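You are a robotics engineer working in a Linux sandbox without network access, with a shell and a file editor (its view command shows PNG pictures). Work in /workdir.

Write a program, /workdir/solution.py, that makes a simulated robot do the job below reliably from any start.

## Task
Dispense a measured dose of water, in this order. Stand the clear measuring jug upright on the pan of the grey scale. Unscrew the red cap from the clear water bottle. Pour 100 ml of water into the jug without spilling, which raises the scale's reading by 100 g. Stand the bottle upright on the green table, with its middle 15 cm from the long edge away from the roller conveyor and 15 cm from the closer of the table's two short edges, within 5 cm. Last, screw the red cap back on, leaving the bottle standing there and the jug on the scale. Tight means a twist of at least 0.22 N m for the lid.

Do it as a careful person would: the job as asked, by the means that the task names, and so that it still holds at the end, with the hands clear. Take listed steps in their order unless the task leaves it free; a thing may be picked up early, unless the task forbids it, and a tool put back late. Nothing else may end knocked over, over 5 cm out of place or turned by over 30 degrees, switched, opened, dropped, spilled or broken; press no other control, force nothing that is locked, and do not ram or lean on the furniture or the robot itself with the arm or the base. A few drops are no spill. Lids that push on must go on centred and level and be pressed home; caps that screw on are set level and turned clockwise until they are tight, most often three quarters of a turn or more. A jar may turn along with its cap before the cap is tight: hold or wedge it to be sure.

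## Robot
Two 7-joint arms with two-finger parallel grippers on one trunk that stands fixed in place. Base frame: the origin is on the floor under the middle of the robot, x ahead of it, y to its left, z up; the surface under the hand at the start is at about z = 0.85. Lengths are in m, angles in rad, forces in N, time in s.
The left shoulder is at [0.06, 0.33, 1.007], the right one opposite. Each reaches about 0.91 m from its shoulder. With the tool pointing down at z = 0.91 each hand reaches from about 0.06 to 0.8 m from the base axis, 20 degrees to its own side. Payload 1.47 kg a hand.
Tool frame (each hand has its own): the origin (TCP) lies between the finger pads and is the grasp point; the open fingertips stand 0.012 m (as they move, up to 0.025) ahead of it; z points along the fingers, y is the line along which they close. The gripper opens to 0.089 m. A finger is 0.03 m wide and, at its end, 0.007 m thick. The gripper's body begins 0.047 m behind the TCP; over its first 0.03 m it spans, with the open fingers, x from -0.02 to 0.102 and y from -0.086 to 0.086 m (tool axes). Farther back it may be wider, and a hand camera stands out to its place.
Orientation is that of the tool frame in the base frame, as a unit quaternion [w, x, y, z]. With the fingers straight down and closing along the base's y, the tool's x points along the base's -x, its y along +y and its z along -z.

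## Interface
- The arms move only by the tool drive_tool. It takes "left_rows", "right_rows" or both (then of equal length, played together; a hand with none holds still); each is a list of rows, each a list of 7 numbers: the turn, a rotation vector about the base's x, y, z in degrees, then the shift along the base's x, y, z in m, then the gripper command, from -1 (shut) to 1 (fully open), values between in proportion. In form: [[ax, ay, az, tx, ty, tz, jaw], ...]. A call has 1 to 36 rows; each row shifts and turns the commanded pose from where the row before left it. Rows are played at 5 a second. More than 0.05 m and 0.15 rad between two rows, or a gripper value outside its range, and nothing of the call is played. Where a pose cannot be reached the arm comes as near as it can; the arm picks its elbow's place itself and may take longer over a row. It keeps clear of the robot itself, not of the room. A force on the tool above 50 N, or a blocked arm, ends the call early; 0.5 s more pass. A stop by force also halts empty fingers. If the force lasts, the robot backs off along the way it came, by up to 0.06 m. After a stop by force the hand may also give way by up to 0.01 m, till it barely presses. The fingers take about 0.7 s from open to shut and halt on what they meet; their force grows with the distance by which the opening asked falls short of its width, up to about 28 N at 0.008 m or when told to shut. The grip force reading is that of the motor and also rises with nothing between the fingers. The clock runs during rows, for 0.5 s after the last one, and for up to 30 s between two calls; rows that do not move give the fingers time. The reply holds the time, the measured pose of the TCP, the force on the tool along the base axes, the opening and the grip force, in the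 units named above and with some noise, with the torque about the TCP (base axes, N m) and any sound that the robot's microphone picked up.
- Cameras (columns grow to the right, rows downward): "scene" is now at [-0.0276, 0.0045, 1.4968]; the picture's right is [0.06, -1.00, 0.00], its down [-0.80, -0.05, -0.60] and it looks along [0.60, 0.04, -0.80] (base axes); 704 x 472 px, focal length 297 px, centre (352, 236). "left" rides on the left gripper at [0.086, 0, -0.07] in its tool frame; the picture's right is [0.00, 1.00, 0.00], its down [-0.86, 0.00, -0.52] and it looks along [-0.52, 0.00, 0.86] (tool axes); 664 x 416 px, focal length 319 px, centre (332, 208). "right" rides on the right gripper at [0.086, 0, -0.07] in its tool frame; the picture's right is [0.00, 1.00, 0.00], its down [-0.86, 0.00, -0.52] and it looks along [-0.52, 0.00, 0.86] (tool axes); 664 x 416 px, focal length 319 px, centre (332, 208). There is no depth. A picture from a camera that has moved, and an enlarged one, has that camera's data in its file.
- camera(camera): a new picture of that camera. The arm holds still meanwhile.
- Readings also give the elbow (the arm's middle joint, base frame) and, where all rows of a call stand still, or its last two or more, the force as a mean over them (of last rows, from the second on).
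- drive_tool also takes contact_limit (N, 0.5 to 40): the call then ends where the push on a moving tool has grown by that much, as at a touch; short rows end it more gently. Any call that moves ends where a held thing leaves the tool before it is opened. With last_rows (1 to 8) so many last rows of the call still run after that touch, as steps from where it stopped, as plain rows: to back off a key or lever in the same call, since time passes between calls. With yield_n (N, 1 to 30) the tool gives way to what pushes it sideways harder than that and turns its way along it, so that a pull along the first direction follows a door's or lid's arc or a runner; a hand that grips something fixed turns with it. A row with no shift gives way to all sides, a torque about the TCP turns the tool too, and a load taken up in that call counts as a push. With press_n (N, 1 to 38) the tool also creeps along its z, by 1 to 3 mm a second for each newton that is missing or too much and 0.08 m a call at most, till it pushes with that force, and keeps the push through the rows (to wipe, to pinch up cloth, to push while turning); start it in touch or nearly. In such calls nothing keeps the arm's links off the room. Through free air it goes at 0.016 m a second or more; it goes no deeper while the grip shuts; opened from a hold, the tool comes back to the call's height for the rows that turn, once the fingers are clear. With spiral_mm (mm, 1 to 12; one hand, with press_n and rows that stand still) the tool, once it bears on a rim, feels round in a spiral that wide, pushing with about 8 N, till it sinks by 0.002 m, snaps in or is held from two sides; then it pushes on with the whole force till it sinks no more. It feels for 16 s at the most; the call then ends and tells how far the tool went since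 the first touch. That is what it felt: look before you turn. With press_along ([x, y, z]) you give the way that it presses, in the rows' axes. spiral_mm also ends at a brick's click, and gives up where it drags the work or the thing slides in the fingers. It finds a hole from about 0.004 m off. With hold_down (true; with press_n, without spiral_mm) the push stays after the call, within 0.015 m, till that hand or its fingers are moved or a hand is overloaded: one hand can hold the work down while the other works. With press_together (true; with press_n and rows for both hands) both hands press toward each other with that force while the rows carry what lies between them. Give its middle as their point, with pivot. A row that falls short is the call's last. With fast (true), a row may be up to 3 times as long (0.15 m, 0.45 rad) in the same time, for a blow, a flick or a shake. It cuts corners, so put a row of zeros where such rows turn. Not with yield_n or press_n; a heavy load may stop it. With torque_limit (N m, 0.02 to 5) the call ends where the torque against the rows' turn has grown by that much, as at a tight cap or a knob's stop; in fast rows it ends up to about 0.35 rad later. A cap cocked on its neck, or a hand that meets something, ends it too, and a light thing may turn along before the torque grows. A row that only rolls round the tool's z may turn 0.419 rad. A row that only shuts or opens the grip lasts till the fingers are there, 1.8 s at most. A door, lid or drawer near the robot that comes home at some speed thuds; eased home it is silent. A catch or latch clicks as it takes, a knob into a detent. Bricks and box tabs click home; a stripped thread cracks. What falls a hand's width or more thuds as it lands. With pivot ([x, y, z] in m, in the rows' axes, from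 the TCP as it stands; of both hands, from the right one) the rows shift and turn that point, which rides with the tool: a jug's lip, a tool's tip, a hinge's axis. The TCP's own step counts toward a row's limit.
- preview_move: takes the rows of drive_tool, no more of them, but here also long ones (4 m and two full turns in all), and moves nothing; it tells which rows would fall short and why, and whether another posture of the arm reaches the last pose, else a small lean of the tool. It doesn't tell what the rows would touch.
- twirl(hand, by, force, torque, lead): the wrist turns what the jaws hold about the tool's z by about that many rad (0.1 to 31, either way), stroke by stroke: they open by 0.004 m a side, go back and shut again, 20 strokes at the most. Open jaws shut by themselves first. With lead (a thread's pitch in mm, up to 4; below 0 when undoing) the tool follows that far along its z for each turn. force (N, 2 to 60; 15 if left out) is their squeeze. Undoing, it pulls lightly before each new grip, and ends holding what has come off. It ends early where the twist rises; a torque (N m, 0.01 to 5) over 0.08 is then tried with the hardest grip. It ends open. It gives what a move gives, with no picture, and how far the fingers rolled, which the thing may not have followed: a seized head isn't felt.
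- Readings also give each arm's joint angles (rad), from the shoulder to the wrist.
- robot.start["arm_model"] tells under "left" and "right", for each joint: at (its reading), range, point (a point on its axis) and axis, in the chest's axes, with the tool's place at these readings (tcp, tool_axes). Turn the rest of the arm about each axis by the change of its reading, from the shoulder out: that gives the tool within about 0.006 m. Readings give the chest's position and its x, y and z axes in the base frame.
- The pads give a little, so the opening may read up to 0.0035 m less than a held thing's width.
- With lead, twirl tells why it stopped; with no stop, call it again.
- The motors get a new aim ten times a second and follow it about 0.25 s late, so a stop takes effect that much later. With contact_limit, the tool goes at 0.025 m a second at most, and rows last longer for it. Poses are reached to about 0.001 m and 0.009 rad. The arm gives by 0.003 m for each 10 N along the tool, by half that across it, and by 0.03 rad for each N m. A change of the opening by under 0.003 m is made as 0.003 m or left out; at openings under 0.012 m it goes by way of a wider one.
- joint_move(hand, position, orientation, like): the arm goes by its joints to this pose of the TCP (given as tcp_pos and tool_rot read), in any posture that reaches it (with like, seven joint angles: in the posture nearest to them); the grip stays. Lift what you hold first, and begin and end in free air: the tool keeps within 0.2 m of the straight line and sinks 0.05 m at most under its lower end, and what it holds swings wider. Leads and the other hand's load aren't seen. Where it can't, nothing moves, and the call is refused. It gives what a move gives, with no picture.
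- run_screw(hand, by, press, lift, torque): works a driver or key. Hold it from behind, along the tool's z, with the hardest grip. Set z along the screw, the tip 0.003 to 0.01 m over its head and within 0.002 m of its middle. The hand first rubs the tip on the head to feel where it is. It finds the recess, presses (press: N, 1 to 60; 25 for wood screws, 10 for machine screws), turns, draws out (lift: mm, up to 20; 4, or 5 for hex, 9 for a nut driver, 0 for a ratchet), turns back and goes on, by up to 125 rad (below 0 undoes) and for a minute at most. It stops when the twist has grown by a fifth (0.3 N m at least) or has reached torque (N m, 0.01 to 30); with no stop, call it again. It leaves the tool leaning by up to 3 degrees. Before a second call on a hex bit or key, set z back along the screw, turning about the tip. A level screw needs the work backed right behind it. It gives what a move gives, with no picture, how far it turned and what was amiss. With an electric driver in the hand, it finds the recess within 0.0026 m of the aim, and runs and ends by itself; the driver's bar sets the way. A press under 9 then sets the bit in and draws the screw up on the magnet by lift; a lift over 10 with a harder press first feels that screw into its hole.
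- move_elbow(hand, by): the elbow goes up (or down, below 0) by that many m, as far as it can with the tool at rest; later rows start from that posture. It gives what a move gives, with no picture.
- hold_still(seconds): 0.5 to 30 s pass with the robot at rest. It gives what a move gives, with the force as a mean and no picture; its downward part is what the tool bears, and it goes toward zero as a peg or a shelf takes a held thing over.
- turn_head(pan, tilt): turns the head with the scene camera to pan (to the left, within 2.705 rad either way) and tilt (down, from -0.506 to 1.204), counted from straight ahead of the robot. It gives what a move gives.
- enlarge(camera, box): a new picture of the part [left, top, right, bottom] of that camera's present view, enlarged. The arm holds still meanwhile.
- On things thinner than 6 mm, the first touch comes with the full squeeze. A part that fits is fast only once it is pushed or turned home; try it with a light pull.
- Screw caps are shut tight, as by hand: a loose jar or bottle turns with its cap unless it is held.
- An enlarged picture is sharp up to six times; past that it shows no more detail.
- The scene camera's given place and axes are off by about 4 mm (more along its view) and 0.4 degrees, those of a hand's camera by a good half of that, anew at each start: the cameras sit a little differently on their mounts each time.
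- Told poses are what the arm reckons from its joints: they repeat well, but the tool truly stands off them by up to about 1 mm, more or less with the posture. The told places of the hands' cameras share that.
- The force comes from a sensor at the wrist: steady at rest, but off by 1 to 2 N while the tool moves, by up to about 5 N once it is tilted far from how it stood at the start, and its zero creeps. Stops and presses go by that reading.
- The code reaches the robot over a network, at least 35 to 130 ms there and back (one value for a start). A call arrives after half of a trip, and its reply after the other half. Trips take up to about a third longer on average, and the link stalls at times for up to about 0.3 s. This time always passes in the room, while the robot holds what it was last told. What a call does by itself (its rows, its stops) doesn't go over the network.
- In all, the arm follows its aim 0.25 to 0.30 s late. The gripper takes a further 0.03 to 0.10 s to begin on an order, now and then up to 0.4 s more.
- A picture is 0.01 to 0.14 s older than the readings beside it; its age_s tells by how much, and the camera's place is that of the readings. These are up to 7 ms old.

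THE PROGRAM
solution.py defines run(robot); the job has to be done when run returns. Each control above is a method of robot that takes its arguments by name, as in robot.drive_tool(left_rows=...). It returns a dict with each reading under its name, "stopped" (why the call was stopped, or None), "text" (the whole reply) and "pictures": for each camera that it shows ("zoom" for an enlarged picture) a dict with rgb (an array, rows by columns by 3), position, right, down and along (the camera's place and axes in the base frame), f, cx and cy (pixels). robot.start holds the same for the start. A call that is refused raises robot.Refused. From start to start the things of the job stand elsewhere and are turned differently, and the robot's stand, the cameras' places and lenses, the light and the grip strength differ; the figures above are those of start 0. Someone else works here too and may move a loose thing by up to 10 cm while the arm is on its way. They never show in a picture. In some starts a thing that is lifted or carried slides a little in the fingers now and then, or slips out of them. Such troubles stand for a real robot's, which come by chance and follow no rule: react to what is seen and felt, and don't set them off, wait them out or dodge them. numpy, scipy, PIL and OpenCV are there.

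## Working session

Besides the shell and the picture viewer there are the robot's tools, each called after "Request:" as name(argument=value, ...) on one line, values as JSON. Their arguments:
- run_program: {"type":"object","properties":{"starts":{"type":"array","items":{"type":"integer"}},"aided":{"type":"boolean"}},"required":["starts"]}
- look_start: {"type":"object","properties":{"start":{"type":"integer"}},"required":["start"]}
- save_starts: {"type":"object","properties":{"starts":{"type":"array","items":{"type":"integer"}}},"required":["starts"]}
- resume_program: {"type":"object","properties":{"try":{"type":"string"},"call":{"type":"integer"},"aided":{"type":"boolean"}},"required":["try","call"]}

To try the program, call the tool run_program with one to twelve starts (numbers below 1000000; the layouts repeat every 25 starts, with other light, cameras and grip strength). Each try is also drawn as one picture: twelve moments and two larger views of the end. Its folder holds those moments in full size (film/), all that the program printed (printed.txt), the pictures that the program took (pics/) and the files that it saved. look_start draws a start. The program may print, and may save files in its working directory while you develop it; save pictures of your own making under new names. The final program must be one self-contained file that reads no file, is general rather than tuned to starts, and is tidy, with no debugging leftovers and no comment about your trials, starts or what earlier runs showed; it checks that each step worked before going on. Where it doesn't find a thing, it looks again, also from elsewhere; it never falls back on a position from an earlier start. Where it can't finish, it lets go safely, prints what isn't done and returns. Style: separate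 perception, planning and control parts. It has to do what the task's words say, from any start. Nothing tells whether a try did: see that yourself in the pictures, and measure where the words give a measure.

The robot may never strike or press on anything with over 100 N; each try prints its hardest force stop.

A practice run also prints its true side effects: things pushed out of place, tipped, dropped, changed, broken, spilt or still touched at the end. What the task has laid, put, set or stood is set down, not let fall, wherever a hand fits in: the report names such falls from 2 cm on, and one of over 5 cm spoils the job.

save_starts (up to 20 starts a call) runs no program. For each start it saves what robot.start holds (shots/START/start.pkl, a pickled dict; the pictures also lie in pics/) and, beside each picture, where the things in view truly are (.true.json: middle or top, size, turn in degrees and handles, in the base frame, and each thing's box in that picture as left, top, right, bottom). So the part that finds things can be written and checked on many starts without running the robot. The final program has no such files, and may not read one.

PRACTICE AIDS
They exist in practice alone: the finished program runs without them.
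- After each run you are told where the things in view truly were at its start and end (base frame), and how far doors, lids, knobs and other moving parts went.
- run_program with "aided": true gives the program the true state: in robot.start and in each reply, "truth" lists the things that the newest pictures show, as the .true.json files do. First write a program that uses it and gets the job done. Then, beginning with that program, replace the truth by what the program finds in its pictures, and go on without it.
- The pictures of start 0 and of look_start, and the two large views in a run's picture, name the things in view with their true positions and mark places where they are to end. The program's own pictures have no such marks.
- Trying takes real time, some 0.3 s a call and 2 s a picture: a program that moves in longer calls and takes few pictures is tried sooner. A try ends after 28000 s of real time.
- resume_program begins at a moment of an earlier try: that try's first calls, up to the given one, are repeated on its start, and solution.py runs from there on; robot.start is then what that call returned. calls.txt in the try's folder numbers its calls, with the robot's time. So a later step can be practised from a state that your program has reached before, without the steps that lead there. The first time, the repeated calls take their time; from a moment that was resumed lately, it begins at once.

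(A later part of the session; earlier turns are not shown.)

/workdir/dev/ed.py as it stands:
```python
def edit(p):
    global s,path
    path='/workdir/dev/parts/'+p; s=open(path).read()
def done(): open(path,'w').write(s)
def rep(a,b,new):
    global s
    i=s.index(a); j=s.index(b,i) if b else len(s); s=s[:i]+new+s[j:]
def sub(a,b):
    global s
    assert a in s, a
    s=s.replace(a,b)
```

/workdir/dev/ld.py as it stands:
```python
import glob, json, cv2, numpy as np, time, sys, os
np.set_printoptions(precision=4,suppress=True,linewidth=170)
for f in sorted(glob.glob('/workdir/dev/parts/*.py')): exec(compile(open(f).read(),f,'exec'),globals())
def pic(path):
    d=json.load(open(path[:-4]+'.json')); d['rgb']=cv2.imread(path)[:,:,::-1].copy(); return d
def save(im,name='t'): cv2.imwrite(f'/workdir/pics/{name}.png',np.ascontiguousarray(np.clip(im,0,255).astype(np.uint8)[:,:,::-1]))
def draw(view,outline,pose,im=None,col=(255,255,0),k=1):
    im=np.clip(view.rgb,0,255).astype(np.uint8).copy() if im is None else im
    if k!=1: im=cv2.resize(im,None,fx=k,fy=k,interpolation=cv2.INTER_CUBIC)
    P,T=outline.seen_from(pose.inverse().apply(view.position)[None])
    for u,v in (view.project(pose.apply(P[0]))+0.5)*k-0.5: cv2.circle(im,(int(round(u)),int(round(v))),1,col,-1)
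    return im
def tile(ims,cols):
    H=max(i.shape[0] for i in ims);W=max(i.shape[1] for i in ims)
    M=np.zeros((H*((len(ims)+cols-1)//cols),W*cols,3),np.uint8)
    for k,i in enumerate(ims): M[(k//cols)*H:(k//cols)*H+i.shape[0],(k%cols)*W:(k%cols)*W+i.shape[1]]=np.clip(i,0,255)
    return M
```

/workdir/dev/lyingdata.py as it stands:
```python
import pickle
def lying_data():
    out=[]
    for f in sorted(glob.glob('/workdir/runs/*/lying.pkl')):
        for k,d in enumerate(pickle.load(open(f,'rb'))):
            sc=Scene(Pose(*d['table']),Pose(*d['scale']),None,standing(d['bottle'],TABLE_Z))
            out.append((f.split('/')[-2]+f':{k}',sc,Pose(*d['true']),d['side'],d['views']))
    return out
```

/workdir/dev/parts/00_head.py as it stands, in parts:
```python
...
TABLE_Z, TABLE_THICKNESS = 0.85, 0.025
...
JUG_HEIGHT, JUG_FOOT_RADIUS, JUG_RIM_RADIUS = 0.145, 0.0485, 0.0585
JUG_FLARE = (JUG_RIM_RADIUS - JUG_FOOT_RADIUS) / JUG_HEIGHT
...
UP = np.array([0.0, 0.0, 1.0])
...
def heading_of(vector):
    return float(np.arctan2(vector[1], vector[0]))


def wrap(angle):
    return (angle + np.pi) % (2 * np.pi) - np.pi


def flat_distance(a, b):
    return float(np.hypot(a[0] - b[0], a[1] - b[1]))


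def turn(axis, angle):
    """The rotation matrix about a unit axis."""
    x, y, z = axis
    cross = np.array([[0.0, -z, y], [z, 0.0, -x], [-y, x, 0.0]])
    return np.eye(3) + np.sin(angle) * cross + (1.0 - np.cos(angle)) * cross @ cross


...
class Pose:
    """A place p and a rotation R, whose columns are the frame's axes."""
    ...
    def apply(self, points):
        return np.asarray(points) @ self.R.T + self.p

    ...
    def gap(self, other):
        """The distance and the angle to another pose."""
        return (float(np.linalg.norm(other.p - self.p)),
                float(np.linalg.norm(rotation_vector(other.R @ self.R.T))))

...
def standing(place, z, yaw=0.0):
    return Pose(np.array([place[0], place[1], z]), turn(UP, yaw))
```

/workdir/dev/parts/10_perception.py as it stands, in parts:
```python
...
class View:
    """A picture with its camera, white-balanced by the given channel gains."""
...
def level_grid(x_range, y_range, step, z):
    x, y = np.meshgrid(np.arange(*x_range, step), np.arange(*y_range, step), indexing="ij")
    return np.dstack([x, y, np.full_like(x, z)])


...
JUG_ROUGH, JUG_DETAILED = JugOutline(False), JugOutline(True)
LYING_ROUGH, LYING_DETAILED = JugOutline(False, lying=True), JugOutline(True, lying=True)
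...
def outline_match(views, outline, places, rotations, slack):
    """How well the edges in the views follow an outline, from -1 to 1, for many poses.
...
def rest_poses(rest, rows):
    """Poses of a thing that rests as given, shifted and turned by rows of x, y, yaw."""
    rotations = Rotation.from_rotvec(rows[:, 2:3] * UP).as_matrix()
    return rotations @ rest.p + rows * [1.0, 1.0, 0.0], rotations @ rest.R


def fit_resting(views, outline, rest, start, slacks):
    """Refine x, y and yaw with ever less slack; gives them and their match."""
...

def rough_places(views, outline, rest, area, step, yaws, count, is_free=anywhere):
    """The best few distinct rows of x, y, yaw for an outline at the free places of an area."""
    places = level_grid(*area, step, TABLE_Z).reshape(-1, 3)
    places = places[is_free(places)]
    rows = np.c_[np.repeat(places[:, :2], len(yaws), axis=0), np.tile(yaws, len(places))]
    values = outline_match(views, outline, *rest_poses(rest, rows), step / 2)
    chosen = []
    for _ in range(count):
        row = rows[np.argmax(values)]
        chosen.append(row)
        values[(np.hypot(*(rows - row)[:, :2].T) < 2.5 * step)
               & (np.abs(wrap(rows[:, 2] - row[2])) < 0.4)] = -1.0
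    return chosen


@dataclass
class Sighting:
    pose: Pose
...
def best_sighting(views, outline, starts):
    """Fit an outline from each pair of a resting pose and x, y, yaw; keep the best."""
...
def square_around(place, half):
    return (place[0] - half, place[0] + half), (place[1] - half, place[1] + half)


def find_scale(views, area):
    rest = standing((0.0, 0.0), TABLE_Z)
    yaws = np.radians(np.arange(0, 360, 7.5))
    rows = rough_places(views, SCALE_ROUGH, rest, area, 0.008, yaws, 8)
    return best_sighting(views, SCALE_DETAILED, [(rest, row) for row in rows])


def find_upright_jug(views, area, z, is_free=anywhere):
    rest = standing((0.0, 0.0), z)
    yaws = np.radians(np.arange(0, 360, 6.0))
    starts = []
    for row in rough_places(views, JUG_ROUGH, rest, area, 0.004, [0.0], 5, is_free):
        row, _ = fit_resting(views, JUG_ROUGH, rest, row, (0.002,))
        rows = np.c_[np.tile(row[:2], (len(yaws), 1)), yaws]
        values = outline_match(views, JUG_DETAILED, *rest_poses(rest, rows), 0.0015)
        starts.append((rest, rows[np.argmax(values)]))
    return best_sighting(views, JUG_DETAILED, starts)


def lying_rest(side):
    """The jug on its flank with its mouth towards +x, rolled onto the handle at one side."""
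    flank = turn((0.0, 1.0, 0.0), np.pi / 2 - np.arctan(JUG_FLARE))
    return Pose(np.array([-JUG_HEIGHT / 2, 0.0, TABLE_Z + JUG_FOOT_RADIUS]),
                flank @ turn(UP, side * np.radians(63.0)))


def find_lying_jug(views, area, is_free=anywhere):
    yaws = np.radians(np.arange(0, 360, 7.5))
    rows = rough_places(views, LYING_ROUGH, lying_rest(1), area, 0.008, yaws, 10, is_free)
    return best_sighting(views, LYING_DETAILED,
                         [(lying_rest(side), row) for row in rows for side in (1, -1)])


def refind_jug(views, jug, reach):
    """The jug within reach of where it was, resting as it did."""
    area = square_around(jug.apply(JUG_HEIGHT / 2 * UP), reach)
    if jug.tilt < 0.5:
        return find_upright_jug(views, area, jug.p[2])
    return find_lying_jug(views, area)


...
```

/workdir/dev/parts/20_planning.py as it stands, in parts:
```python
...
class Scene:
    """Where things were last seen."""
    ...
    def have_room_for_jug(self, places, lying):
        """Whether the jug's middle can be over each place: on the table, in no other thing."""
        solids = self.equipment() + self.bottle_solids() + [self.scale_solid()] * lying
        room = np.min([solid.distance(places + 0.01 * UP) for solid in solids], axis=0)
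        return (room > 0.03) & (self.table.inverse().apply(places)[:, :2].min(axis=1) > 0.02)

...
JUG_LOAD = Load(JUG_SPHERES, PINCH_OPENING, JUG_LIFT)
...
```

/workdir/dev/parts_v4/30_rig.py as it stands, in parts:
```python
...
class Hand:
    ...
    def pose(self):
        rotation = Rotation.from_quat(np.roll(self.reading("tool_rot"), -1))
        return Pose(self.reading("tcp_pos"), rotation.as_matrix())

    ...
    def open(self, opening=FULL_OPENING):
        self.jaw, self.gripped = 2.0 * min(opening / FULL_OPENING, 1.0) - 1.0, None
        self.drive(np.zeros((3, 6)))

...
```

View /workdir/pics/t.png

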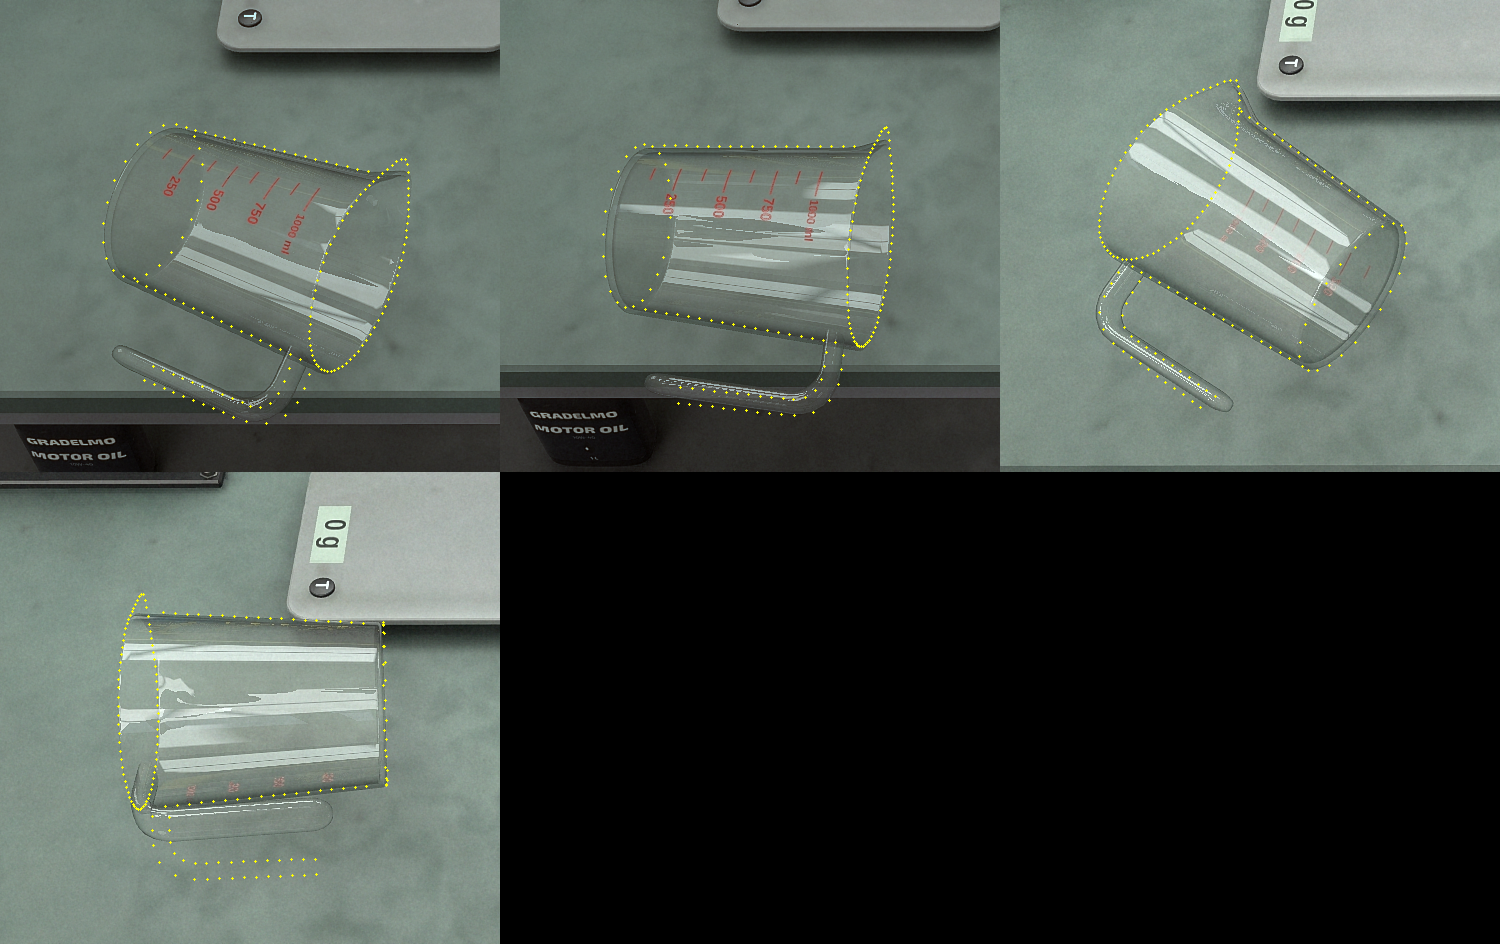

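```bash
cd /workdir; grep -B14 "98 WRONG" runs/036_start6/log.txt | grep "truth jug\|find_" ; grep -n "truth jug" runs/036_start6/log.txt | sed -n 4,16p; cat > dev/t44.py <<'E'
exec(open('/workdir/dev/ld.py').read()); exec(open('/workdir/dev/lyingdata.py').read())
def rest(roll):
    flank = turn((0.0, 1.0, 0.0), np.pi / 2 - np.arctan(JUG_FLARE))
    return Pose(np.array([-JUG_HEIGHT / 2, 0.0, TABLE_Z + JUG_FOOT_RADIUS]), flank @ turn(UP, np.radians(roll)))
rolls=[40,46,52,57,63,69,76,90,110,130,150]
print(rolls)
for name,sc,true,side,views in lying_data():
    v=View(views[-1]); m=true.apply(JUG_LOAD.middle); h=heading_of(true.R[:,2])
    r=best_sighting([v],LYING_DETAILED,[(lying_rest(side),np.array([m[0],m[1],h]))]).pose
    row=np.r_[r.apply(JUG_LOAD.middle)[:2],heading_of(r.R[:,2])]
    q=[fit_resting([v],LYING_DETAILED,rest(side*x),row,(0.001,0.0007))[1] for x in rolls]
    print(name,side,round(np.degrees(h)),np.round(q,2),rolls[int(np.argmax(q))])
E
python dev/t44.py
```

```text
      truth jug [0.444, 0.17, 0.907] -174.0 86 
    find_upright_jug -> S(P([0.3846 0.14   0.85  ] z[0. 0. 1.] yaw -35 tilt 0) q=0.22)
    find_lying_jug -> S(P([0.4698 0.0949 0.8985] z[-0.1   0.99  0.07] yaw 8 tilt 86) q=0.44)
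    find_upright_jug -> S(P([ 0.6062 -0.1096  0.85  ] z[0. 0. 1.] yaw 140 tilt 0) q=0.34)
    find_lying_jug -> S(P([0.4606 0.0909 0.8985] z[-0.02 -1.    0.07] yaw -3 tilt 86) q=0.40)
    find_lying_jug -> S(P([0.4689 0.0945 0.8985] z[-0.1   0.99  0.07] yaw 8 tilt 86) q=0.44)
51:      truth jug [0.407, 0.155, 0.9] 144.0 86  INHAND [-0.0066  0.0464  0.0542]
53:      truth jug [0.405, 0.157, 0.898] 144.0 86 
83:      truth jug [0.406, 0.157, 0.899] 145.0 86  INHAND [-0.0513  0.0404  0.0532]
89:      truth jug [0.433, 0.156, 0.924] 163.0 74  INHAND [-0.0361  0.0412  0.0623]
91:      truth jug [0.433, 0.156, 0.912] 163.0 74  INHAND [-0.036   0.0409  0.0619]
93:      truth jug [0.44, 0.147, 0.91] -170.0 83 
95:      truth jug [0.444, 0.17, 0.907] -174.0 86 
121:      truth jug [0.423, 0.16, 0.898] -177.0 86 
125:      truth jug [0.45, 0.173, 0.899] -167.0 86  INHAND [-0.0511  0.0473  0.0501]
131:      truth jug [0.444, 0.225, 0.939] -130.0 86  INHAND [-0.0516  0.0477  0.05  ]
133:      truth jug [0.444, 0.225, 0.899] -130.0 86  INHAND [-0.0517  0.047   0.0509]
135:      truth jug [0.441, 0.223, 0.898] -131.0 86 
165:      truth jug [0.441, 0.223, 0.899] -129.0 86  INHAND [-0.0489  0.047   0.054 ]
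[40, 46, 52, 57, 63, 69, 76, 90, 110, 130, 150]
036_start12:0 1 95 [0.59 0.64 0.63 0.62 0.64 0.69 0.63 0.53 0.54 0.56 0.54] 69
036_start12:1 1 148 [0.54 0.65 0.69 0.71 0.7  0.66 0.65 0.55 0.52 0.53 0.59] 57
036_start14:0 -1 173 [0.47 0.47 0.48 0.57 0.57 0.47 0.48 0.4  0.4  0.4  0.42] 63
036_start14:1 -1 137 [0.48 0.49 0.54 0.51 0.61 0.55 0.54 0.44 0.42 0.42 0.41] 63
036_start14:2 -1 174 [0.51 0.47 0.47 0.51 0.6  0.48 0.52 0.46 0.47 0.47 0.45] 63
036_start14:3 -1 -116 [0.43 0.48 0.51 0.51 0.5  0.53 0.57 0.51 0.42 0.49 0.44] 76
036_start14:4 -1 -77 [0.57 0.57 0.57 0.55 0.56 0.55 0.49 0.44 0.44 0.52 0.44] 46
036_start14:5 -1 -99 [0.45 0.48 0.45 0.44 0.46 0.48 0.49 0.5  0.46 0.46 0.47] 90
036_start14:6 -1 -116 [0.47 0.54 0.61 0.62 0.59 0.56 0.58 0.47 0.47 0.45 0.42] 57
036_start23:0 -1 -118 [0.52 0.51 0.63 0.67 0.65 0.62 0.61 0.52 0.45 0.51 0.41] 57
036_start23:1 -1 -145 [0.49 0.53 0.56 0.65 0.65 0.56 0.54 0.49 0.47 0.45 0.53] 57
036_start23:2 -1 -123 [0.51 0.53 0.61 0.69 0.67 0.61 0.6  0.55 0.44 0.47 0.45] 57
036_start23:3 -1 -94 [0.52 0.58 0.63 0.65 0.63 0.6  0.61 0.52 0.5  0.56 0.56] 57
036_start23:4 -1 -120 [0.47 0.48 0.59 0.65 0.62 0.56 0.56 0.46 0.41 0.47 0.42] 57
036_start23:5 -1 -144 [0.54 0.54 0.53 0.64 0.66 0.56 0.54 0.48 0.47 0.46 0.49] 63
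036_start23:6 -1 -106 [0.54 0.56 0.64 0.65 0.63 0.63 0.61 0.53 0.43 0.58 0.58] 57
036_start6:0 1 56 [0.37 0.39 0.42 0.46 0.49 0.48 0.43 0.44 0.33 0.38 0.38] 63
036_start6:1 1 98 [0.36 0.37 0.38 0.38 0.38 0.39 0.38 0.46 0.44 0.49 0.51] 150
036_start6:2 1 141 [0.49 0.53 0.56 0.56 0.54 0.53 0.5  0.44 0.41 0.42 0.42] 57
```

```bash
cd /workdir; sed -i 's/side \* np.radians(63.0)/side * np.radians(60.0)/' dev/parts/10_perception.py; cat > dev/t45.py <<'E'
exec(open('/workdir/dev/ld.py').read()); exec(open('/workdir/dev/lyingdata.py').read())
yaws=np.radians(np.arange(0,360,7.5))
for name,sc,true,side,views in lying_data():
    if name=='036_start6:1': continue
    v=View(views[0]); m=true.apply(JUG_LOAD.middle); h=heading_of(true.R[:,2])
    (front, back), (right, left) = sc.work_area; y=left-0.24; area=((front, back), (y - 0.24, y + 0.24))
    free=lambda p: sc.have_room_for_jug(p,True)
    t=time.time(); rows=np.array(rough_places([v],LYING_ROUGH,lying_rest(1),area,0.008,yaws,60,free)); t1=time.time()
    isn=lambda r: flat_distance(r,m)<0.015 and abs(wrap(r[2]-h))<0.2
    fits=[fit_resting([v],LYING_ROUGH,lying_rest(1),r,(0.002,)) for r in rows]; t2=time.time()
    r1=[k for k,r in enumerate(rows) if isn(r)]
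    order=np.argsort([-f[1] for f in fits]); r2=[k for k,i in enumerate(order) if isn(fits[i][0])]
    print(name,round(np.degrees(h)),(m-sc.table.p)[:2].round(2),'rough rank',r1[:1],'refined from',[k for k,f in enumerate(fits) if isn(f[0])][:3],'refined rank',r2[:1],'%.1f %.1f'%(t1-t,t2-t1))
E
python dev/t45.py; grep -B9 "WRONG" runs/036_start23/log.txt | cut -c1-150
```

```text
036_start12:0 95 [0.12 0.58] rough rank [0] refined from [0] refined rank [0] 1.1 0.3
036_start12:1 148 [0.14 0.51] rough rank [1] refined from [1] refined rank [0] 1.0 0.3
036_start14:0 173 [0.09 0.43] rough rank [0] refined from [0] refined rank [0] 1.0 0.3
036_start14:1 137 [0.13 0.42] rough rank [0] refined from [0] refined rank [0] 1.1 0.3
036_start14:2 174 [0.12 0.58] rough rank [0] refined from [0] refined rank [0] 1.1 0.3
036_start14:3 -116 [0.08 0.42] rough rank [4] refined from [4] refined rank [0] 1.1 0.3
036_start14:4 -77 [0.14 0.53] rough rank [5] refined from [5] refined rank [0] 1.1 0.3
036_start14:5 -99 [0.06 0.42] rough rank [5] refined from [5] refined rank [0] 1.1 0.3
036_start14:6 -116 [0.14 0.41] rough rank [0] refined from [0] refined rank [0] 1.1 0.3
036_start23:0 -118 [0.22 0.59] rough rank [2] refined from [2] refined rank [0] 1.1 0.4
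036_start23:1 -145 [0.15 0.54] rough rank [2] refined from [2] refined rank [0] 1.0 0.3
036_start23:2 -123 [0.18 0.58] rough rank [1] refined from [1] refined rank [0] 1.0 0.3
036_start23:3 -94 [0.12 0.54] rough rank [25] refined from [25] refined rank [0] 1.0 0.3
036_start23:4 -120 [0.22 0.53] rough rank [7] refined from [7] refined rank [0] 1.0 0.3
036_start23:5 -144 [0.13 0.58] rough rank [0] refined from [0] refined rank [0] 1.0 0.3
036_start23:6 -106 [0.08 0.46] rough rank [10] refined from [10] refined rank [2] 1.0 0.3
036_start6:0 56 [0.12 0.45] rough rank [4] refined from [4] refined rank [4] 1.1 0.3
036_start6:2 141 [0.16 0.54] rough rank [4] refined from [4] refined rank [0] 1.1 0.3
182 t=None enlarge camera=scene box=[174, 125, 393, 343]
    find_upright_jug -> S(P([0.4621 0.0059 0.85  ] z[0. 0. 1.] yaw -46 tilt 0) q=0.23)
    find_lying_jug -> S(P([0.4255 0.075  0.8985] z[-0.1  -0.99  0.07] yaw -7 tilt 86) q=0.52)
183 t=None enlarge camera=scene box=[335, 125, 554, 343]
    find_upright_jug -> S(P([ 0.5802 -0.1312  0.85  ] z[0. 0. 1.] yaw 148 tilt 0) q=0.31)
    find_lying_jug -> S(P([0.4251 0.0749 0.8985] z[-0.09 -0.99  0.07] yaw -7 tilt 86) q=0.51)
184 t=None enlarge camera=scene box=[283, 199, 417, 332]
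    find_lying_jug -> S(P([0.4262 0.075  0.8985] z[-0.11 -0.99  0.07] yaw -8 tilt 86) q=0.45)
185 t=None enlarge camera=scene box=[247, 233, 393, 378]
HOOK true P([0.3434 0.1302 0.8985] z[-0.28 -0.96  0.07] yaw 166 tilt 86) -106 WRONG
```

```bash
cd /workdir; python - <<'E'
exec(open('/workdir/dev/ed.py').read())
edit('10_perception.py')
rep('def rough_places(','@dataclass\nclass Sighting','''def rough_places(views, outline, rest, area, step, yaws, count, is_free=anywhere):
    """The best few rows of x, y, yaw for an outline at the free places of an area."""
    places = level_grid(*area, step, TABLE_Z).reshape(-1, 3)
    places = places[is_free(places)]
    rows = np.c_[np.repeat(places[:, :2], len(yaws), axis=0), np.tile(yaws, len(places))]
    values = outline_match(views, outline, *rest_poses(rest, rows), step / 2)
    fits = []
    while len(fits) < 8 * count and values.max() > -1.0:
        row = rows[np.argmax(values)]
        fits.append(fit_resting(views, outline, rest, row, (0.002,)))
        values[(np.hypot(*(rows - row)[:, :2].T) < 2.5 * step)
               & (np.abs(wrap(rows[:, 2] - row[2])) < 0.4)] = -1.0
    return [row for row, _ in sorted(fits, key=lambda fit: -fit[1])[:count]]


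''')
sub("        row, _ = fit_resting(views, JUG_ROUGH, rest, row, (0.002,))\n","")
done()
E
cat > dev/t46.py <<'E'
exec(open('/workdir/dev/ld.py').read()); exec(open('/workdir/dev/lyingdata.py').read())
import re
def search(sc,vs):
    (front, back), (right, left) = sc.work_area; g=[]
    for v,y in zip(vs,(left - 0.24, right + 0.2)):
        area=((front, back), (y - 0.24, y + 0.24))
        g+=[find_upright_jug([v],area,TABLE_Z,lambda p: sc.have_room_for_jug(p,False)),find_lying_jug([v],area,lambda p: sc.have_room_for_jug(p,True))]
    return g
if sys.argv[1]=='l':
  for name,sc,true,side,views in lying_data():
    t=time.time(); g=search(sc,[View(v) for v in views[:2]]); b=max(g,key=lambda s:s.quality)
    n=refind_jug([View(views[-1])],b.pose,0.03)
    print(name,round(np.degrees(heading_of(true.R[:,2]))),[round(x.quality,2) for x in g],'err %.3f %.2f'%true.gap(b.pose),'near %.2f %.3f %.2f'%(n.quality,*true.gap(n.pose)),'%.0fs'%(time.time()-t),flush=True)
else:
  for d in sorted(glob.glob('/workdir/runs/02[1-9]*')+glob.glob('/workdir/runs/03[0-3]*')):
    if not os.path.exists(d+'/pics/014_zoom.png') or not os.path.exists(d+'/pics/013_zoom.png'): continue
    log=open(d+'/log.txt').read()
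    num=lambda s: np.array([float(x) for x in re.findall(r'-?\d+\.?\d*',s)])
    tb=num(re.search(r'find_table -> P\(\[(.*?)\]',log)[1]); bt=num(re.search(r'find_bottle -> \[(.*?)\]',log)[1])
    j=num(re.search(r'truth jug (.*)',log)[1])
    t=time.time()
    sc=Scene(standing(tb,TABLE_Z),None,None,standing(bt,TABLE_Z))
    s0=find_scale([View(pic(d+'/pics/010_scene.png'))],sc.work_area); s1=find_scale([View(pic(d+'/pics/011_zoom.png'))],square_around(s0.pose.p,0.02)); sc.scale=s1.pose
    g=search(sc,[View(pic(d+f'/pics/0{n}_zoom.png')) for n in (13,14)]); b=max(g,key=lambda s:s.quality)
    print(d[-12:],'scale %.2f %.2f'%(s0.quality,s1.quality),(s1.pose.p-tb)[:2].round(3),round(np.degrees(s1.pose.yaw)),[round(x.quality,2) for x in g],'err %.3f %.0f'%(flat_distance(b.pose.apply([0.0155,0,0.0725]),j),np.degrees(wrap(b.pose.yaw-np.radians(j[3])))),'%.0fs'%(time.time()-t),flush=True)
E
(OMP_NUM_THREADS=1 python dev/t46.py u > /tmp/t46u.txt 2>&1 &) ; OMP_NUM_THREADS=1 python dev/t46.py l; sleep 330; wc -l /tmp/t46u.txt
```

```text
036_start12:0 95 [0.25, 0.58, 0.26, 0.36] err 0.005 0.05 near 0.63 0.004 0.05 5s
036_start12:1 148 [0.25, 0.65, 0.26, 0.36] err 0.007 0.06 near 0.72 0.006 0.05 4s
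036_start14:0 173 [0.22, 0.53, 0.3, 0.53] err 0.002 0.06 near 0.63 0.002 0.06 5s
036_start14:1 137 [0.23, 0.58, 0.3, 0.57] err 0.002 0.06 near 0.60 0.002 0.05 5s
036_start14:2 174 [0.19, 0.58, 0.31, 0.33] err 0.002 0.05 near 0.59 0.002 0.05 5s
036_start14:3 -116 [0.2, 0.45, 0.3, 0.45] err 0.004 2.15 near 0.51 0.001 0.06 6s
036_start14:4 -77 [0.23, 0.52, 0.31, 0.33] err 0.002 0.05 near 0.56 0.002 0.05 5s
036_start14:5 -99 [0.19, 0.36, 0.31, 0.37] err 0.002 2.15 near 0.44 0.001 0.05 5s
036_start14:6 -116 [0.22, 0.57, 0.3, 0.57] err 0.003 0.05 near 0.61 0.002 0.05 4s
036_start23:0 -118 [0.24, 0.61, 0.34, 0.46] err 0.003 0.05 near 0.69 0.003 0.05 4s
036_start23:1 -145 [0.23, 0.6, 0.34, 0.45] err 0.003 0.05 near 0.68 0.002 0.05 5s
036_start23:2 -123 [0.26, 0.62, 0.34, 0.47] err 0.002 0.06 near 0.69 0.002 0.05 3s
036_start23:3 -94 [0.23, 0.59, 0.34, 0.44] err 0.003 0.05 near 0.64 0.003 0.05 5s
036_start23:4 -120 [0.23, 0.58, 0.34, 0.43] err 0.003 0.05 near 0.64 0.003 0.05 4s
036_start23:5 -144 [0.24, 0.62, 0.34, 0.47] err 0.002 0.05 near 0.69 0.002 0.05 4s
036_start23:6 -106 [0.23, 0.46, 0.34, 0.47] err 0.098 2.17 near 0.43 0.098 2.16 5s
036_start6:0 56 [0.21, 0.44, 0.35, 0.37] err 0.004 0.05 near 0.47 0.004 0.05 4s
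036_start6:1 98 [0.22, 0.39, 0.34, 0.4] err 0.011 2.97 near 0.36 0.151 2.15 5s
036_start6:2 141 [0.25, 0.54, 0.34, 0.38] err 0.005 0.05 near 0.56 0.005 0.05 5s
52 /tmp/t46u.txt
```

```bash
cd /workdir; cat > dev/t47.py <<'E'
exec(open('/workdir/dev/ld.py').read()); exec(open('/workdir/dev/lyingdata.py').read())
ims=[]
yaws=np.radians(np.arange(0,360,7.5))
for name,sc,true,side,views in lying_data():
    if name not in ('036_start23:6','036_start23:0'): continue
    (front, back), (right, left) = sc.work_area
    for v,y in zip(views,(left - 0.24, right + 0.2)):
        v=View(v); area=((front, back), (y - 0.24, y + 0.24)); free=lambda p: sc.have_room_for_jug(p,True)
        s=find_lying_jug([v],area,free); ims.append(draw(v,LYING_DETAILED,s.pose))
        if name[-1]=='6' and y>0:
            print(true.apply(JUG_LOAD.middle),heading_of(true.R[:,2]))
            for r in rough_places([v],LYING_ROUGH,lying_rest(1),area,0.008,yaws,10,free):
                print(r,[(round(fit_resting([v],LYING_DETAILED,lying_rest(k),r,(0.003,))[1],2),round(fit_resting([v],LYING_DETAILED,lying_rest(k),r,(0.0015,0.0007))[1],2)) for k in (1,-1)])
save(tile(ims,2))
E
python dev/t47.py; sleep 100; cat /tmp/t46u.txt | cut -c1-110 | awk '{print}' | head -100
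```

```text
[0.3234 0.0607 0.9035] -1.8501844884220768
[0.4183 0.002  4.6232] [(0.41, 0.46), (0.37, 0.45)]
[0.7763 0.081  1.7934] [(0.33, 0.35), (0.28, 0.32)]
[0.3283 0.056  4.4589] [(0.36, 0.47), (0.26, 0.39)]
[0.4498 0.0015 4.6232] [(0.4, 0.45), (0.37, 0.44)]
[0.3958 0.0115 4.6398] [(0.41, 0.38), (0.34, 0.41)]
[0.4643 0.003  4.6398] [(0.4, 0.41), (0.34, 0.4)]
[0.7198 0.076  1.735 ] [(0.26, 0.33), (0.24, 0.28)]
[0.7223 0.0575 1.6434] [(0.24, 0.28), (0.26, 0.3)]
[0.4388 0.368  3.2642] [(0.19, 0.22), (0.35, 0.38)]
[0.6738 0.213  4.86  ] [(0.33, 0.32), (0.26, 0.29)]
021_start100 scale 0.61 0.71 [0.358 0.369] 90 [0.64, 0.36, 0.18, 0.36] err 0.007 -3 8s
021_start101 scale 0.74 0.82 [0.358 0.371] 90 [0.76, 0.38, 0.19, 0.37] err 0.005 1 8s
021_start102 scale 0.76 0.88 [0.363 0.37 ] 89 [0.85, 0.49, 0.18, 0.48] err 0.001 -2 9s
021_start103 scale 0.69 0.75 [0.362 0.372] 90 [0.31, 0.62, 0.22, 0.32] err 0.005 1 9s
021_start104 scale 0.72 0.77 [0.355 0.37 ] 90 [0.82, 0.42, 0.21, 0.38] err 0.010 3 9s
021_start105 scale 0.80 0.88 [0.36  0.371] 89 [0.83, 0.39, 0.19, 0.4] err 0.005 -1 7s
021_start106 scale 0.63 0.69 [0.354 0.37 ] 90 [0.63, 0.43, 0.18, 0.41] err 0.005 -4 7s
021_start107 scale 0.68 0.77 [0.359 0.374] 90 [0.71, 0.39, 0.21, 0.15] err 0.001 1 7s
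021_start108 scale 0.76 0.83 [0.362 0.371] 90 [0.7, 0.36, 0.73, 0.27] err 0.005 -3 7s
021_start109 scale 0.66 0.72 [0.36  0.371] 90 [0.68, 0.34, 0.12, 0.23] err 0.004 1 7s
021_start110 scale 0.79 0.88 [0.36  0.375] 89 [0.79, 0.43, 0.14, 0.24] err 0.003 0 8s
021_start111 scale 0.79 0.86 [0.364 0.372] 90 [0.79, 0.39, 0.19, 0.34] err 0.005 3 9s
023_start103 scale 0.68 0.75 [0.362 0.372] 90 [0.31, 0.62, 0.22, 0.32] err 0.005 1 9s
023_start106 scale 0.62 0.70 [0.354 0.37 ] 90 [0.63, 0.44, 0.18, 0.41] err 0.005 -4 9s
023_start107 scale 0.68 0.77 [0.359 0.373] 90 [0.71, 0.38, 0.2, 0.15] err 0.001 1 8s
023_start111 scale 0.79 0.86 [0.364 0.372] 90 [0.79, 0.39, 0.19, 0.34] err 0.005 3 9s
024_start112 scale 0.80 0.82 [0.361 0.367] 90 [0.79, 0.39, 0.19, 0.38] err 0.002 -2 9s
024_start113 scale 0.65 0.75 [0.37  0.373] 89 [0.83, 0.46, 0.28, 0.49] err 0.002 -1 9s
024_start114 scale 0.71 0.71 [0.353 0.368] 90 [0.7, 0.44, 0.18, 0.43] err 0.005 -1 10s
024_start115 scale 0.73 0.82 [0.364 0.373] 89 [0.73, 0.41, 0.18, 0.33] err 0.008 1 7s
024_start116 scale 0.78 0.86 [0.362 0.369] 89 [0.76, 0.39, 0.79, 0.42] err 0.006 -14 6s
024_start117 scale 0.79 0.88 [0.369 0.375] 90 [0.81, 0.48, 0.85, 0.44] err 0.011 -0 6s
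024_start118 scale 0.74 0.85 [0.356 0.378] 91 [0.77, 0.38, 0.12, 0.15] err 0.002 1 8s
024_start119 scale 0.71 0.78 [0.362 0.37 ] 90 [0.71, 0.39, 0.17, 0.37] err 0.006 -0 9s
024_start120 scale 0.77 0.82 [0.355 0.369] 90 [0.76, 0.36, 0.21, 0.37] err 0.009 -0 9s
024_start121 scale 0.77 0.73 [0.353 0.361] 89 [0.73, 0.38, 0.14, 0.21] err 0.009 1 9s
024_start122 scale 0.77 0.77 [0.367 0.377] 90 [0.72, 0.41, 0.14, 0.19] err 0.011 0 9s
024_start123 scale 0.58 0.68 [0.366 0.372] 89 [0.78, 0.44, 0.3, 0.45] err 0.006 1 9s
026_start100 scale 0.61 0.71 [0.358 0.369] 90 [0.63, 0.41, 0.19, 0.36] err 0.006 -2 9s
026_start101 scale 0.74 0.83 [0.358 0.371] 90 [0.76, 0.38, 0.19, 0.38] err 0.005 2 9s
026_start102 scale 0.76 0.88 [0.363 0.37 ] 89 [0.85, 0.5, 0.18, 0.48] err 0.001 -3 9s
026_start104 scale 0.73 0.77 [0.355 0.37 ] 90 [0.82, 0.43, 0.21, 0.39] err 0.010 2 7s
026_start105 scale 0.80 0.88 [0.36  0.371] 89 [0.83, 0.4, 0.19, 0.4] err 0.005 -1 7s
026_start108 scale 0.76 0.83 [0.363 0.371] 90 [0.7, 0.36, 0.73, 0.26] err 0.005 -3 6s
026_start109 scale 0.64 0.72 [0.361 0.371] 90 [0.68, 0.36, 0.12, 0.15] err 0.004 1 8s
026_start110 scale 0.80 0.88 [0.36  0.423] 89 [0.79, 0.43, 0.01, 0.13] err 0.003 0 6s
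027_start104 scale 0.74 0.76 [0.355 0.37 ] 90 [0.82, 0.42, 0.22, 0.38] err 0.010 3 8s
027_start109 scale 0.66 0.72 [0.362 0.371] 90 [0.68, 0.35, 0.1, 0.23] err 0.004 1 9s
027_start110 scale 0.79 0.88 [0.359 0.423] 90 [0.78, 0.43, 0.01, 0.13] err 0.004 0 9s
027_start124 scale 0.76 0.80 [0.357 0.365] 89 [0.81, 0.45, 0.18, 0.47] err 0.004 -2 9s
/027_start21 scale 0.76 0.89 [0.366 0.376] 89 [0.79, 0.42, 0.16, 0.26] err 0.006 0 8s
/027_start22 scale 0.75 0.79 [0.355 0.371] 90 [0.75, 0.43, 0.16, 0.17] err 0.005 -1 7s
028_start104 scale 0.73 0.77 [0.353 0.37 ] 90 [0.82, 0.43, 0.21, 0.38] err 0.009 3 9s
028_start109 scale 0.64 0.72 [0.361 0.371] 90 [0.68, 0.36, 0.12, 0.15] err 0.004 1 8s
028_start110 scale 0.79 0.87 [0.359 0.373] 90 [0.79, 0.43, 0.14, 0.24] err 0.004 0 7s
029_start109 scale 0.66 0.72 [0.36  0.371] 90 [0.68, 0.34, 0.1, 0.23] err 0.004 1 9s
029_start125 scale 0.64 0.70 [0.359 0.369] 89 [0.65, 0.42, 0.17, 0.37] err 0.002 -3 8s
029_start126 scale 0.72 0.82 [0.359 0.373] 90 [0.68, 0.37, 0.16, 0.31] err 0.005 3 9s
029_start127 scale 0.81 0.83 [0.359 0.367] 89 [0.83, 0.47, 0.16, 0.45] err 0.008 -2 9s
029_start128 scale 0.65 0.74 [0.361 0.373] 90 [0.28, 0.55, 0.2, 0.27] err 0.006 0 9s
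029_start129 scale 0.73 0.81 [0.358 0.37 ] 90 [0.82, 0.43, 0.21, 0.37] err 0.004 3 9s
029_start130 scale 0.77 0.85 [0.363 0.374] 90 [0.72, 0.37, 0.15, 0.34] err 0.005 -1 8s
029_start131 scale 0.71 0.80 [0.36  0.373] 89 [0.71, 0.46, 0.21, 0.44] err 0.010 -5 9s
029_start132 scale 0.68 0.76 [0.361 0.371] 90 [0.72, 0.41, 0.2, 0.16] err 0.009 -1 9s
029_start133 scale 0.74 0.78 [0.355 0.373] 90 [0.68, 0.35, 0.69, 0.27] err 0.006 -3 9s
030_start128 scale 0.65 0.74 [0.36  0.374] 90 [0.28, 0.56, 0.28, 0.38] err 0.006 1 8s
030_start153 scale 0.69 0.75 [0.365 0.368] 90 [0.34, 0.64, 0.34, 0.4] err 0.011 0 8s
030_start178 scale 0.69 0.73 [0.364 0.368] 89 [0.35, 0.63, 0.35, 0.38] err 0.005 0 9s
030_start203 scale 0.65 0.74 [0.363 0.37 ] 90 [0.36, 0.64, 0.36, 0.41] err 0.002 1 8s
030_start228 scale 0.68 0.70 [0.364 0.375] 90 [0.31, 0.55, 0.31, 0.37] err 0.011 0 9s
030_start253 scale 0.69 0.63 [0.352 0.368] 90 [0.27, 0.6, 0.29, 0.37] err 0.007 1 8s
031_start153 scale 0.69 0.75 [0.365 0.368] 90 [0.34, 0.64, 0.34, 0.4] err 0.011 0 8s
031_start228 scale 0.68 0.70 [0.364 0.375] 90 [0.31, 0.55, 0.31, 0.37] err 0.011 1 8s
031_start278 scale 0.66 0.69 [0.353 0.374] 90 [0.3, 0.62, 0.31, 0.4] err 0.004 1 7s
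031_start303 scale 0.65 0.72 [0.362 0.372] 90 [0.34, 0.58, 0.35, 0.39] err 0.010 0 6s
031_start328 scale 0.71 0.73 [0.359 0.369] 90 [0.32, 0.66, 0.29, 0.4] err 0.002 0 6s
031_start353 scale 0.68 0.76 [0.369 0.374] 89 [0.32, 0.63, 0.28, 0.39] err 0.003 -0 7s
032_start134 scale 0.66 0.69 [0.371 0.378] 89 [0.76, 0.39, 0.31, 0.41] err 0.009 1 7s
```

View /workdir/pics/t.png

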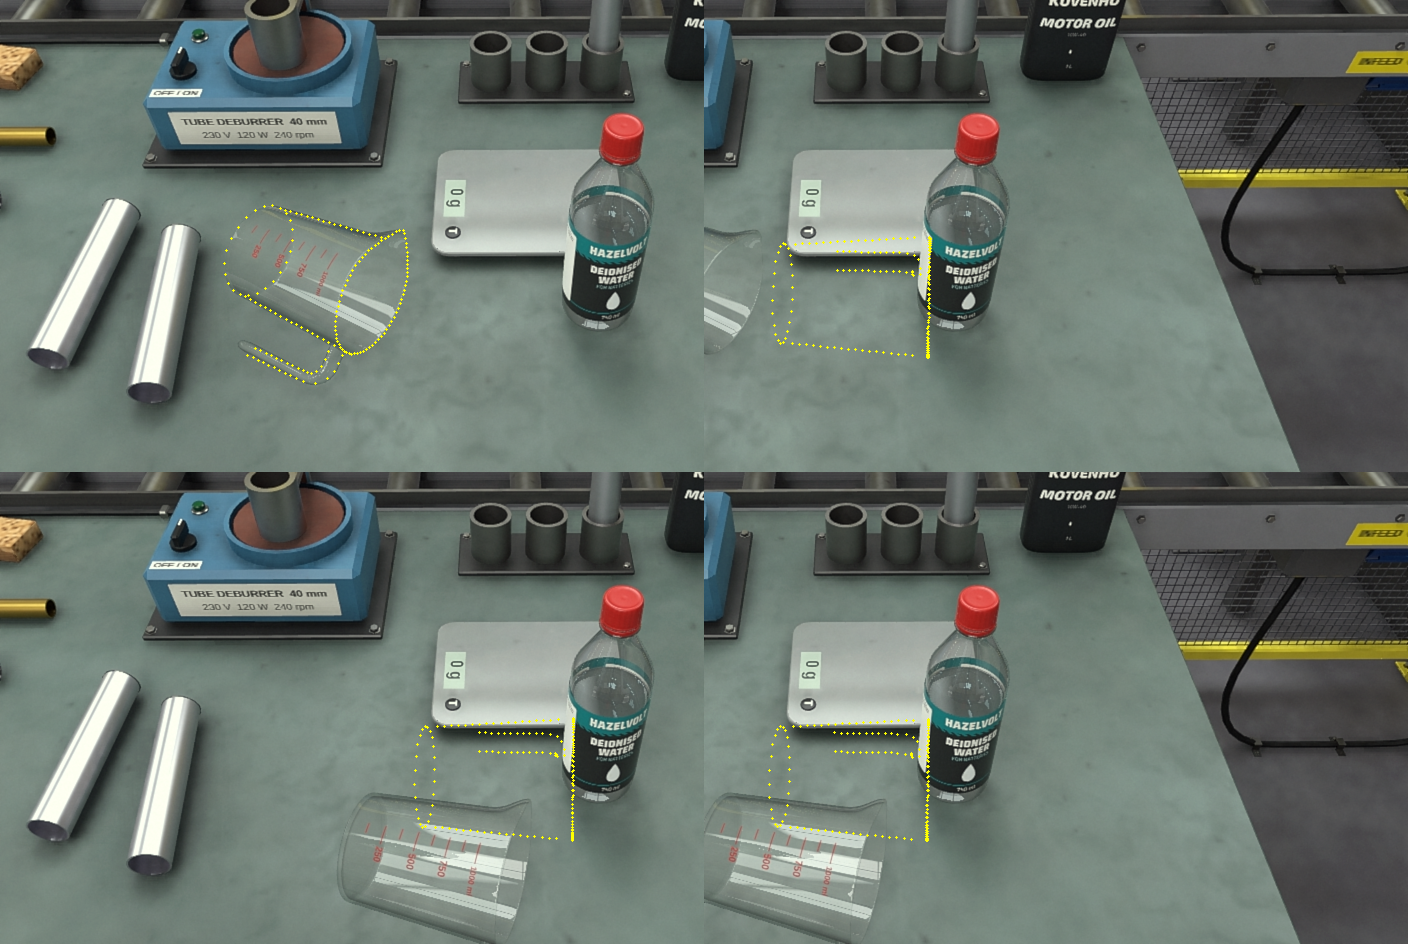

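```bash
cd /workdir; cat > dev/t48.py <<'E'
exec(open('/workdir/dev/ld.py').read()); exec(open('/workdir/dev/lyingdata.py').read())
class Part:
    def __init__(s,o,a,b): s.o,s.a,s.b=o,a,b
    def seen_from(s,c): P,T=s.o.seen_from(c); return P[:,s.a:s.b],T[:,s.a:s.b]
cuts=[0,72,96,114,132,164]
def parts(v,pose): return np.array([outline_match([v],Part(LYING_DETAILED,a,b),pose.p[None],pose.R[None],0.0007)[0] for a,b in zip(cuts,cuts[1:])])
def show(tag,v,s):
    p=parts(v,s.pose); print(tag,'%.2f'%s.quality,p.round(2),'root %.2f'%(np.sqrt(np.maximum(p,0)).mean()**2))
for name,sc,true,side,views in lying_data():
    if name=='036_start6:1': continue
    v=View(views[-1]); s=refind_jug([v],true,0.02); show('T '+name,v,s)
    (front, back), (right, left) = sc.work_area
    v=View(views[1]); y=right+0.2; area=((front, back), (y - 0.24, y + 0.24))
    s=find_lying_jug([v],area,lambda p: sc.have_room_for_jug(p,True))
    if true.gap(s.pose)[0]>0.02 and name[-1] in '056': show('   F',v,s)
E
python dev/t48.py; tail -n +72 /tmp/t46u.txt | cut -c1-110
```

```text
T 036_start12:0 0.63 [0.47 0.62 0.87 0.89 0.7 ] root 0.70
   F 0.36 [ 0.74 -0.05  0.    0.34  0.01] root 0.10
T 036_start12:1 0.72 [0.65 0.42 0.94 0.85 0.91] root 0.74
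T 036_start14:0 0.63 [0.58 0.42 0.9  0.76 0.68] root 0.66
T 036_start14:1 0.60 [0.61 0.28 0.89 0.82 0.54] root 0.61
T 036_start14:2 0.59 [0.54 0.41 0.93 0.79 0.53] root 0.62
T 036_start14:3 0.51 [0.42 0.33 0.75 0.9  0.52] root 0.56
T 036_start14:4 0.56 [0.41 0.24 0.77 0.92 0.78] root 0.59
T 036_start14:5 0.44 [0.35 0.21 0.7  0.87 0.45] root 0.49
T 036_start14:6 0.62 [0.5  0.38 0.78 0.88 0.82] root 0.65
T 036_start23:0 0.69 [0.57 0.49 0.85 0.89 0.9 ] root 0.73
   F 0.46 [0.58 0.06 0.01 0.42 0.76] root 0.28
T 036_start23:1 0.68 [0.59 0.53 0.87 0.75 0.86] root 0.71
T 036_start23:2 0.69 [0.58 0.5  0.84 0.85 0.9 ] root 0.72
T 036_start23:3 0.64 [0.47 0.47 0.83 0.92 0.9 ] root 0.70
T 036_start23:4 0.64 [0.47 0.46 0.85 0.87 0.92] root 0.70
T 036_start23:5 0.69 [0.62 0.5  0.89 0.75 0.85] root 0.71
   F 0.47 [0.59 0.09 0.03 0.41 0.76] root 0.30
T 036_start23:6 0.64 [0.5  0.45 0.88 0.84 0.88] root 0.69
   F 0.47 [ 0.55 -0.12  0.56  0.86  0.45] root 0.38
T 036_start6:0 0.46 [0.27 0.45 0.67 0.8  0.62] root 0.54
   F 0.37 [ 0.55 -0.06 -0.05  0.77  0.28] root 0.18
T 036_start6:2 0.56 [0.43 0.26 0.9  0.69 0.81] root 0.59
032_start138 scale 0.67 0.76 [0.36  0.368] 90 [0.8, 0.41, 0.3, 0.43] err 0.008 1 8s
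032_start139 scale 0.72 0.81 [0.361 0.368] 89 [0.77, 0.47, 0.32, 0.47] err 0.006 -1 8s
032_start140 scale 0.70 0.78 [0.367 0.376] 89 [0.69, 0.36, 0.3, 0.36] err 0.007 0 9s
032_start141 scale 0.77 0.81 [0.355 0.368] 89 [0.83, 0.39, 0.82, 0.41] err 0.006 -1 8s
032_start142 scale 0.75 0.72 [0.357 0.369] 90 [0.6, 0.36, 0.61, 0.36] err 0.003 13 9s
```

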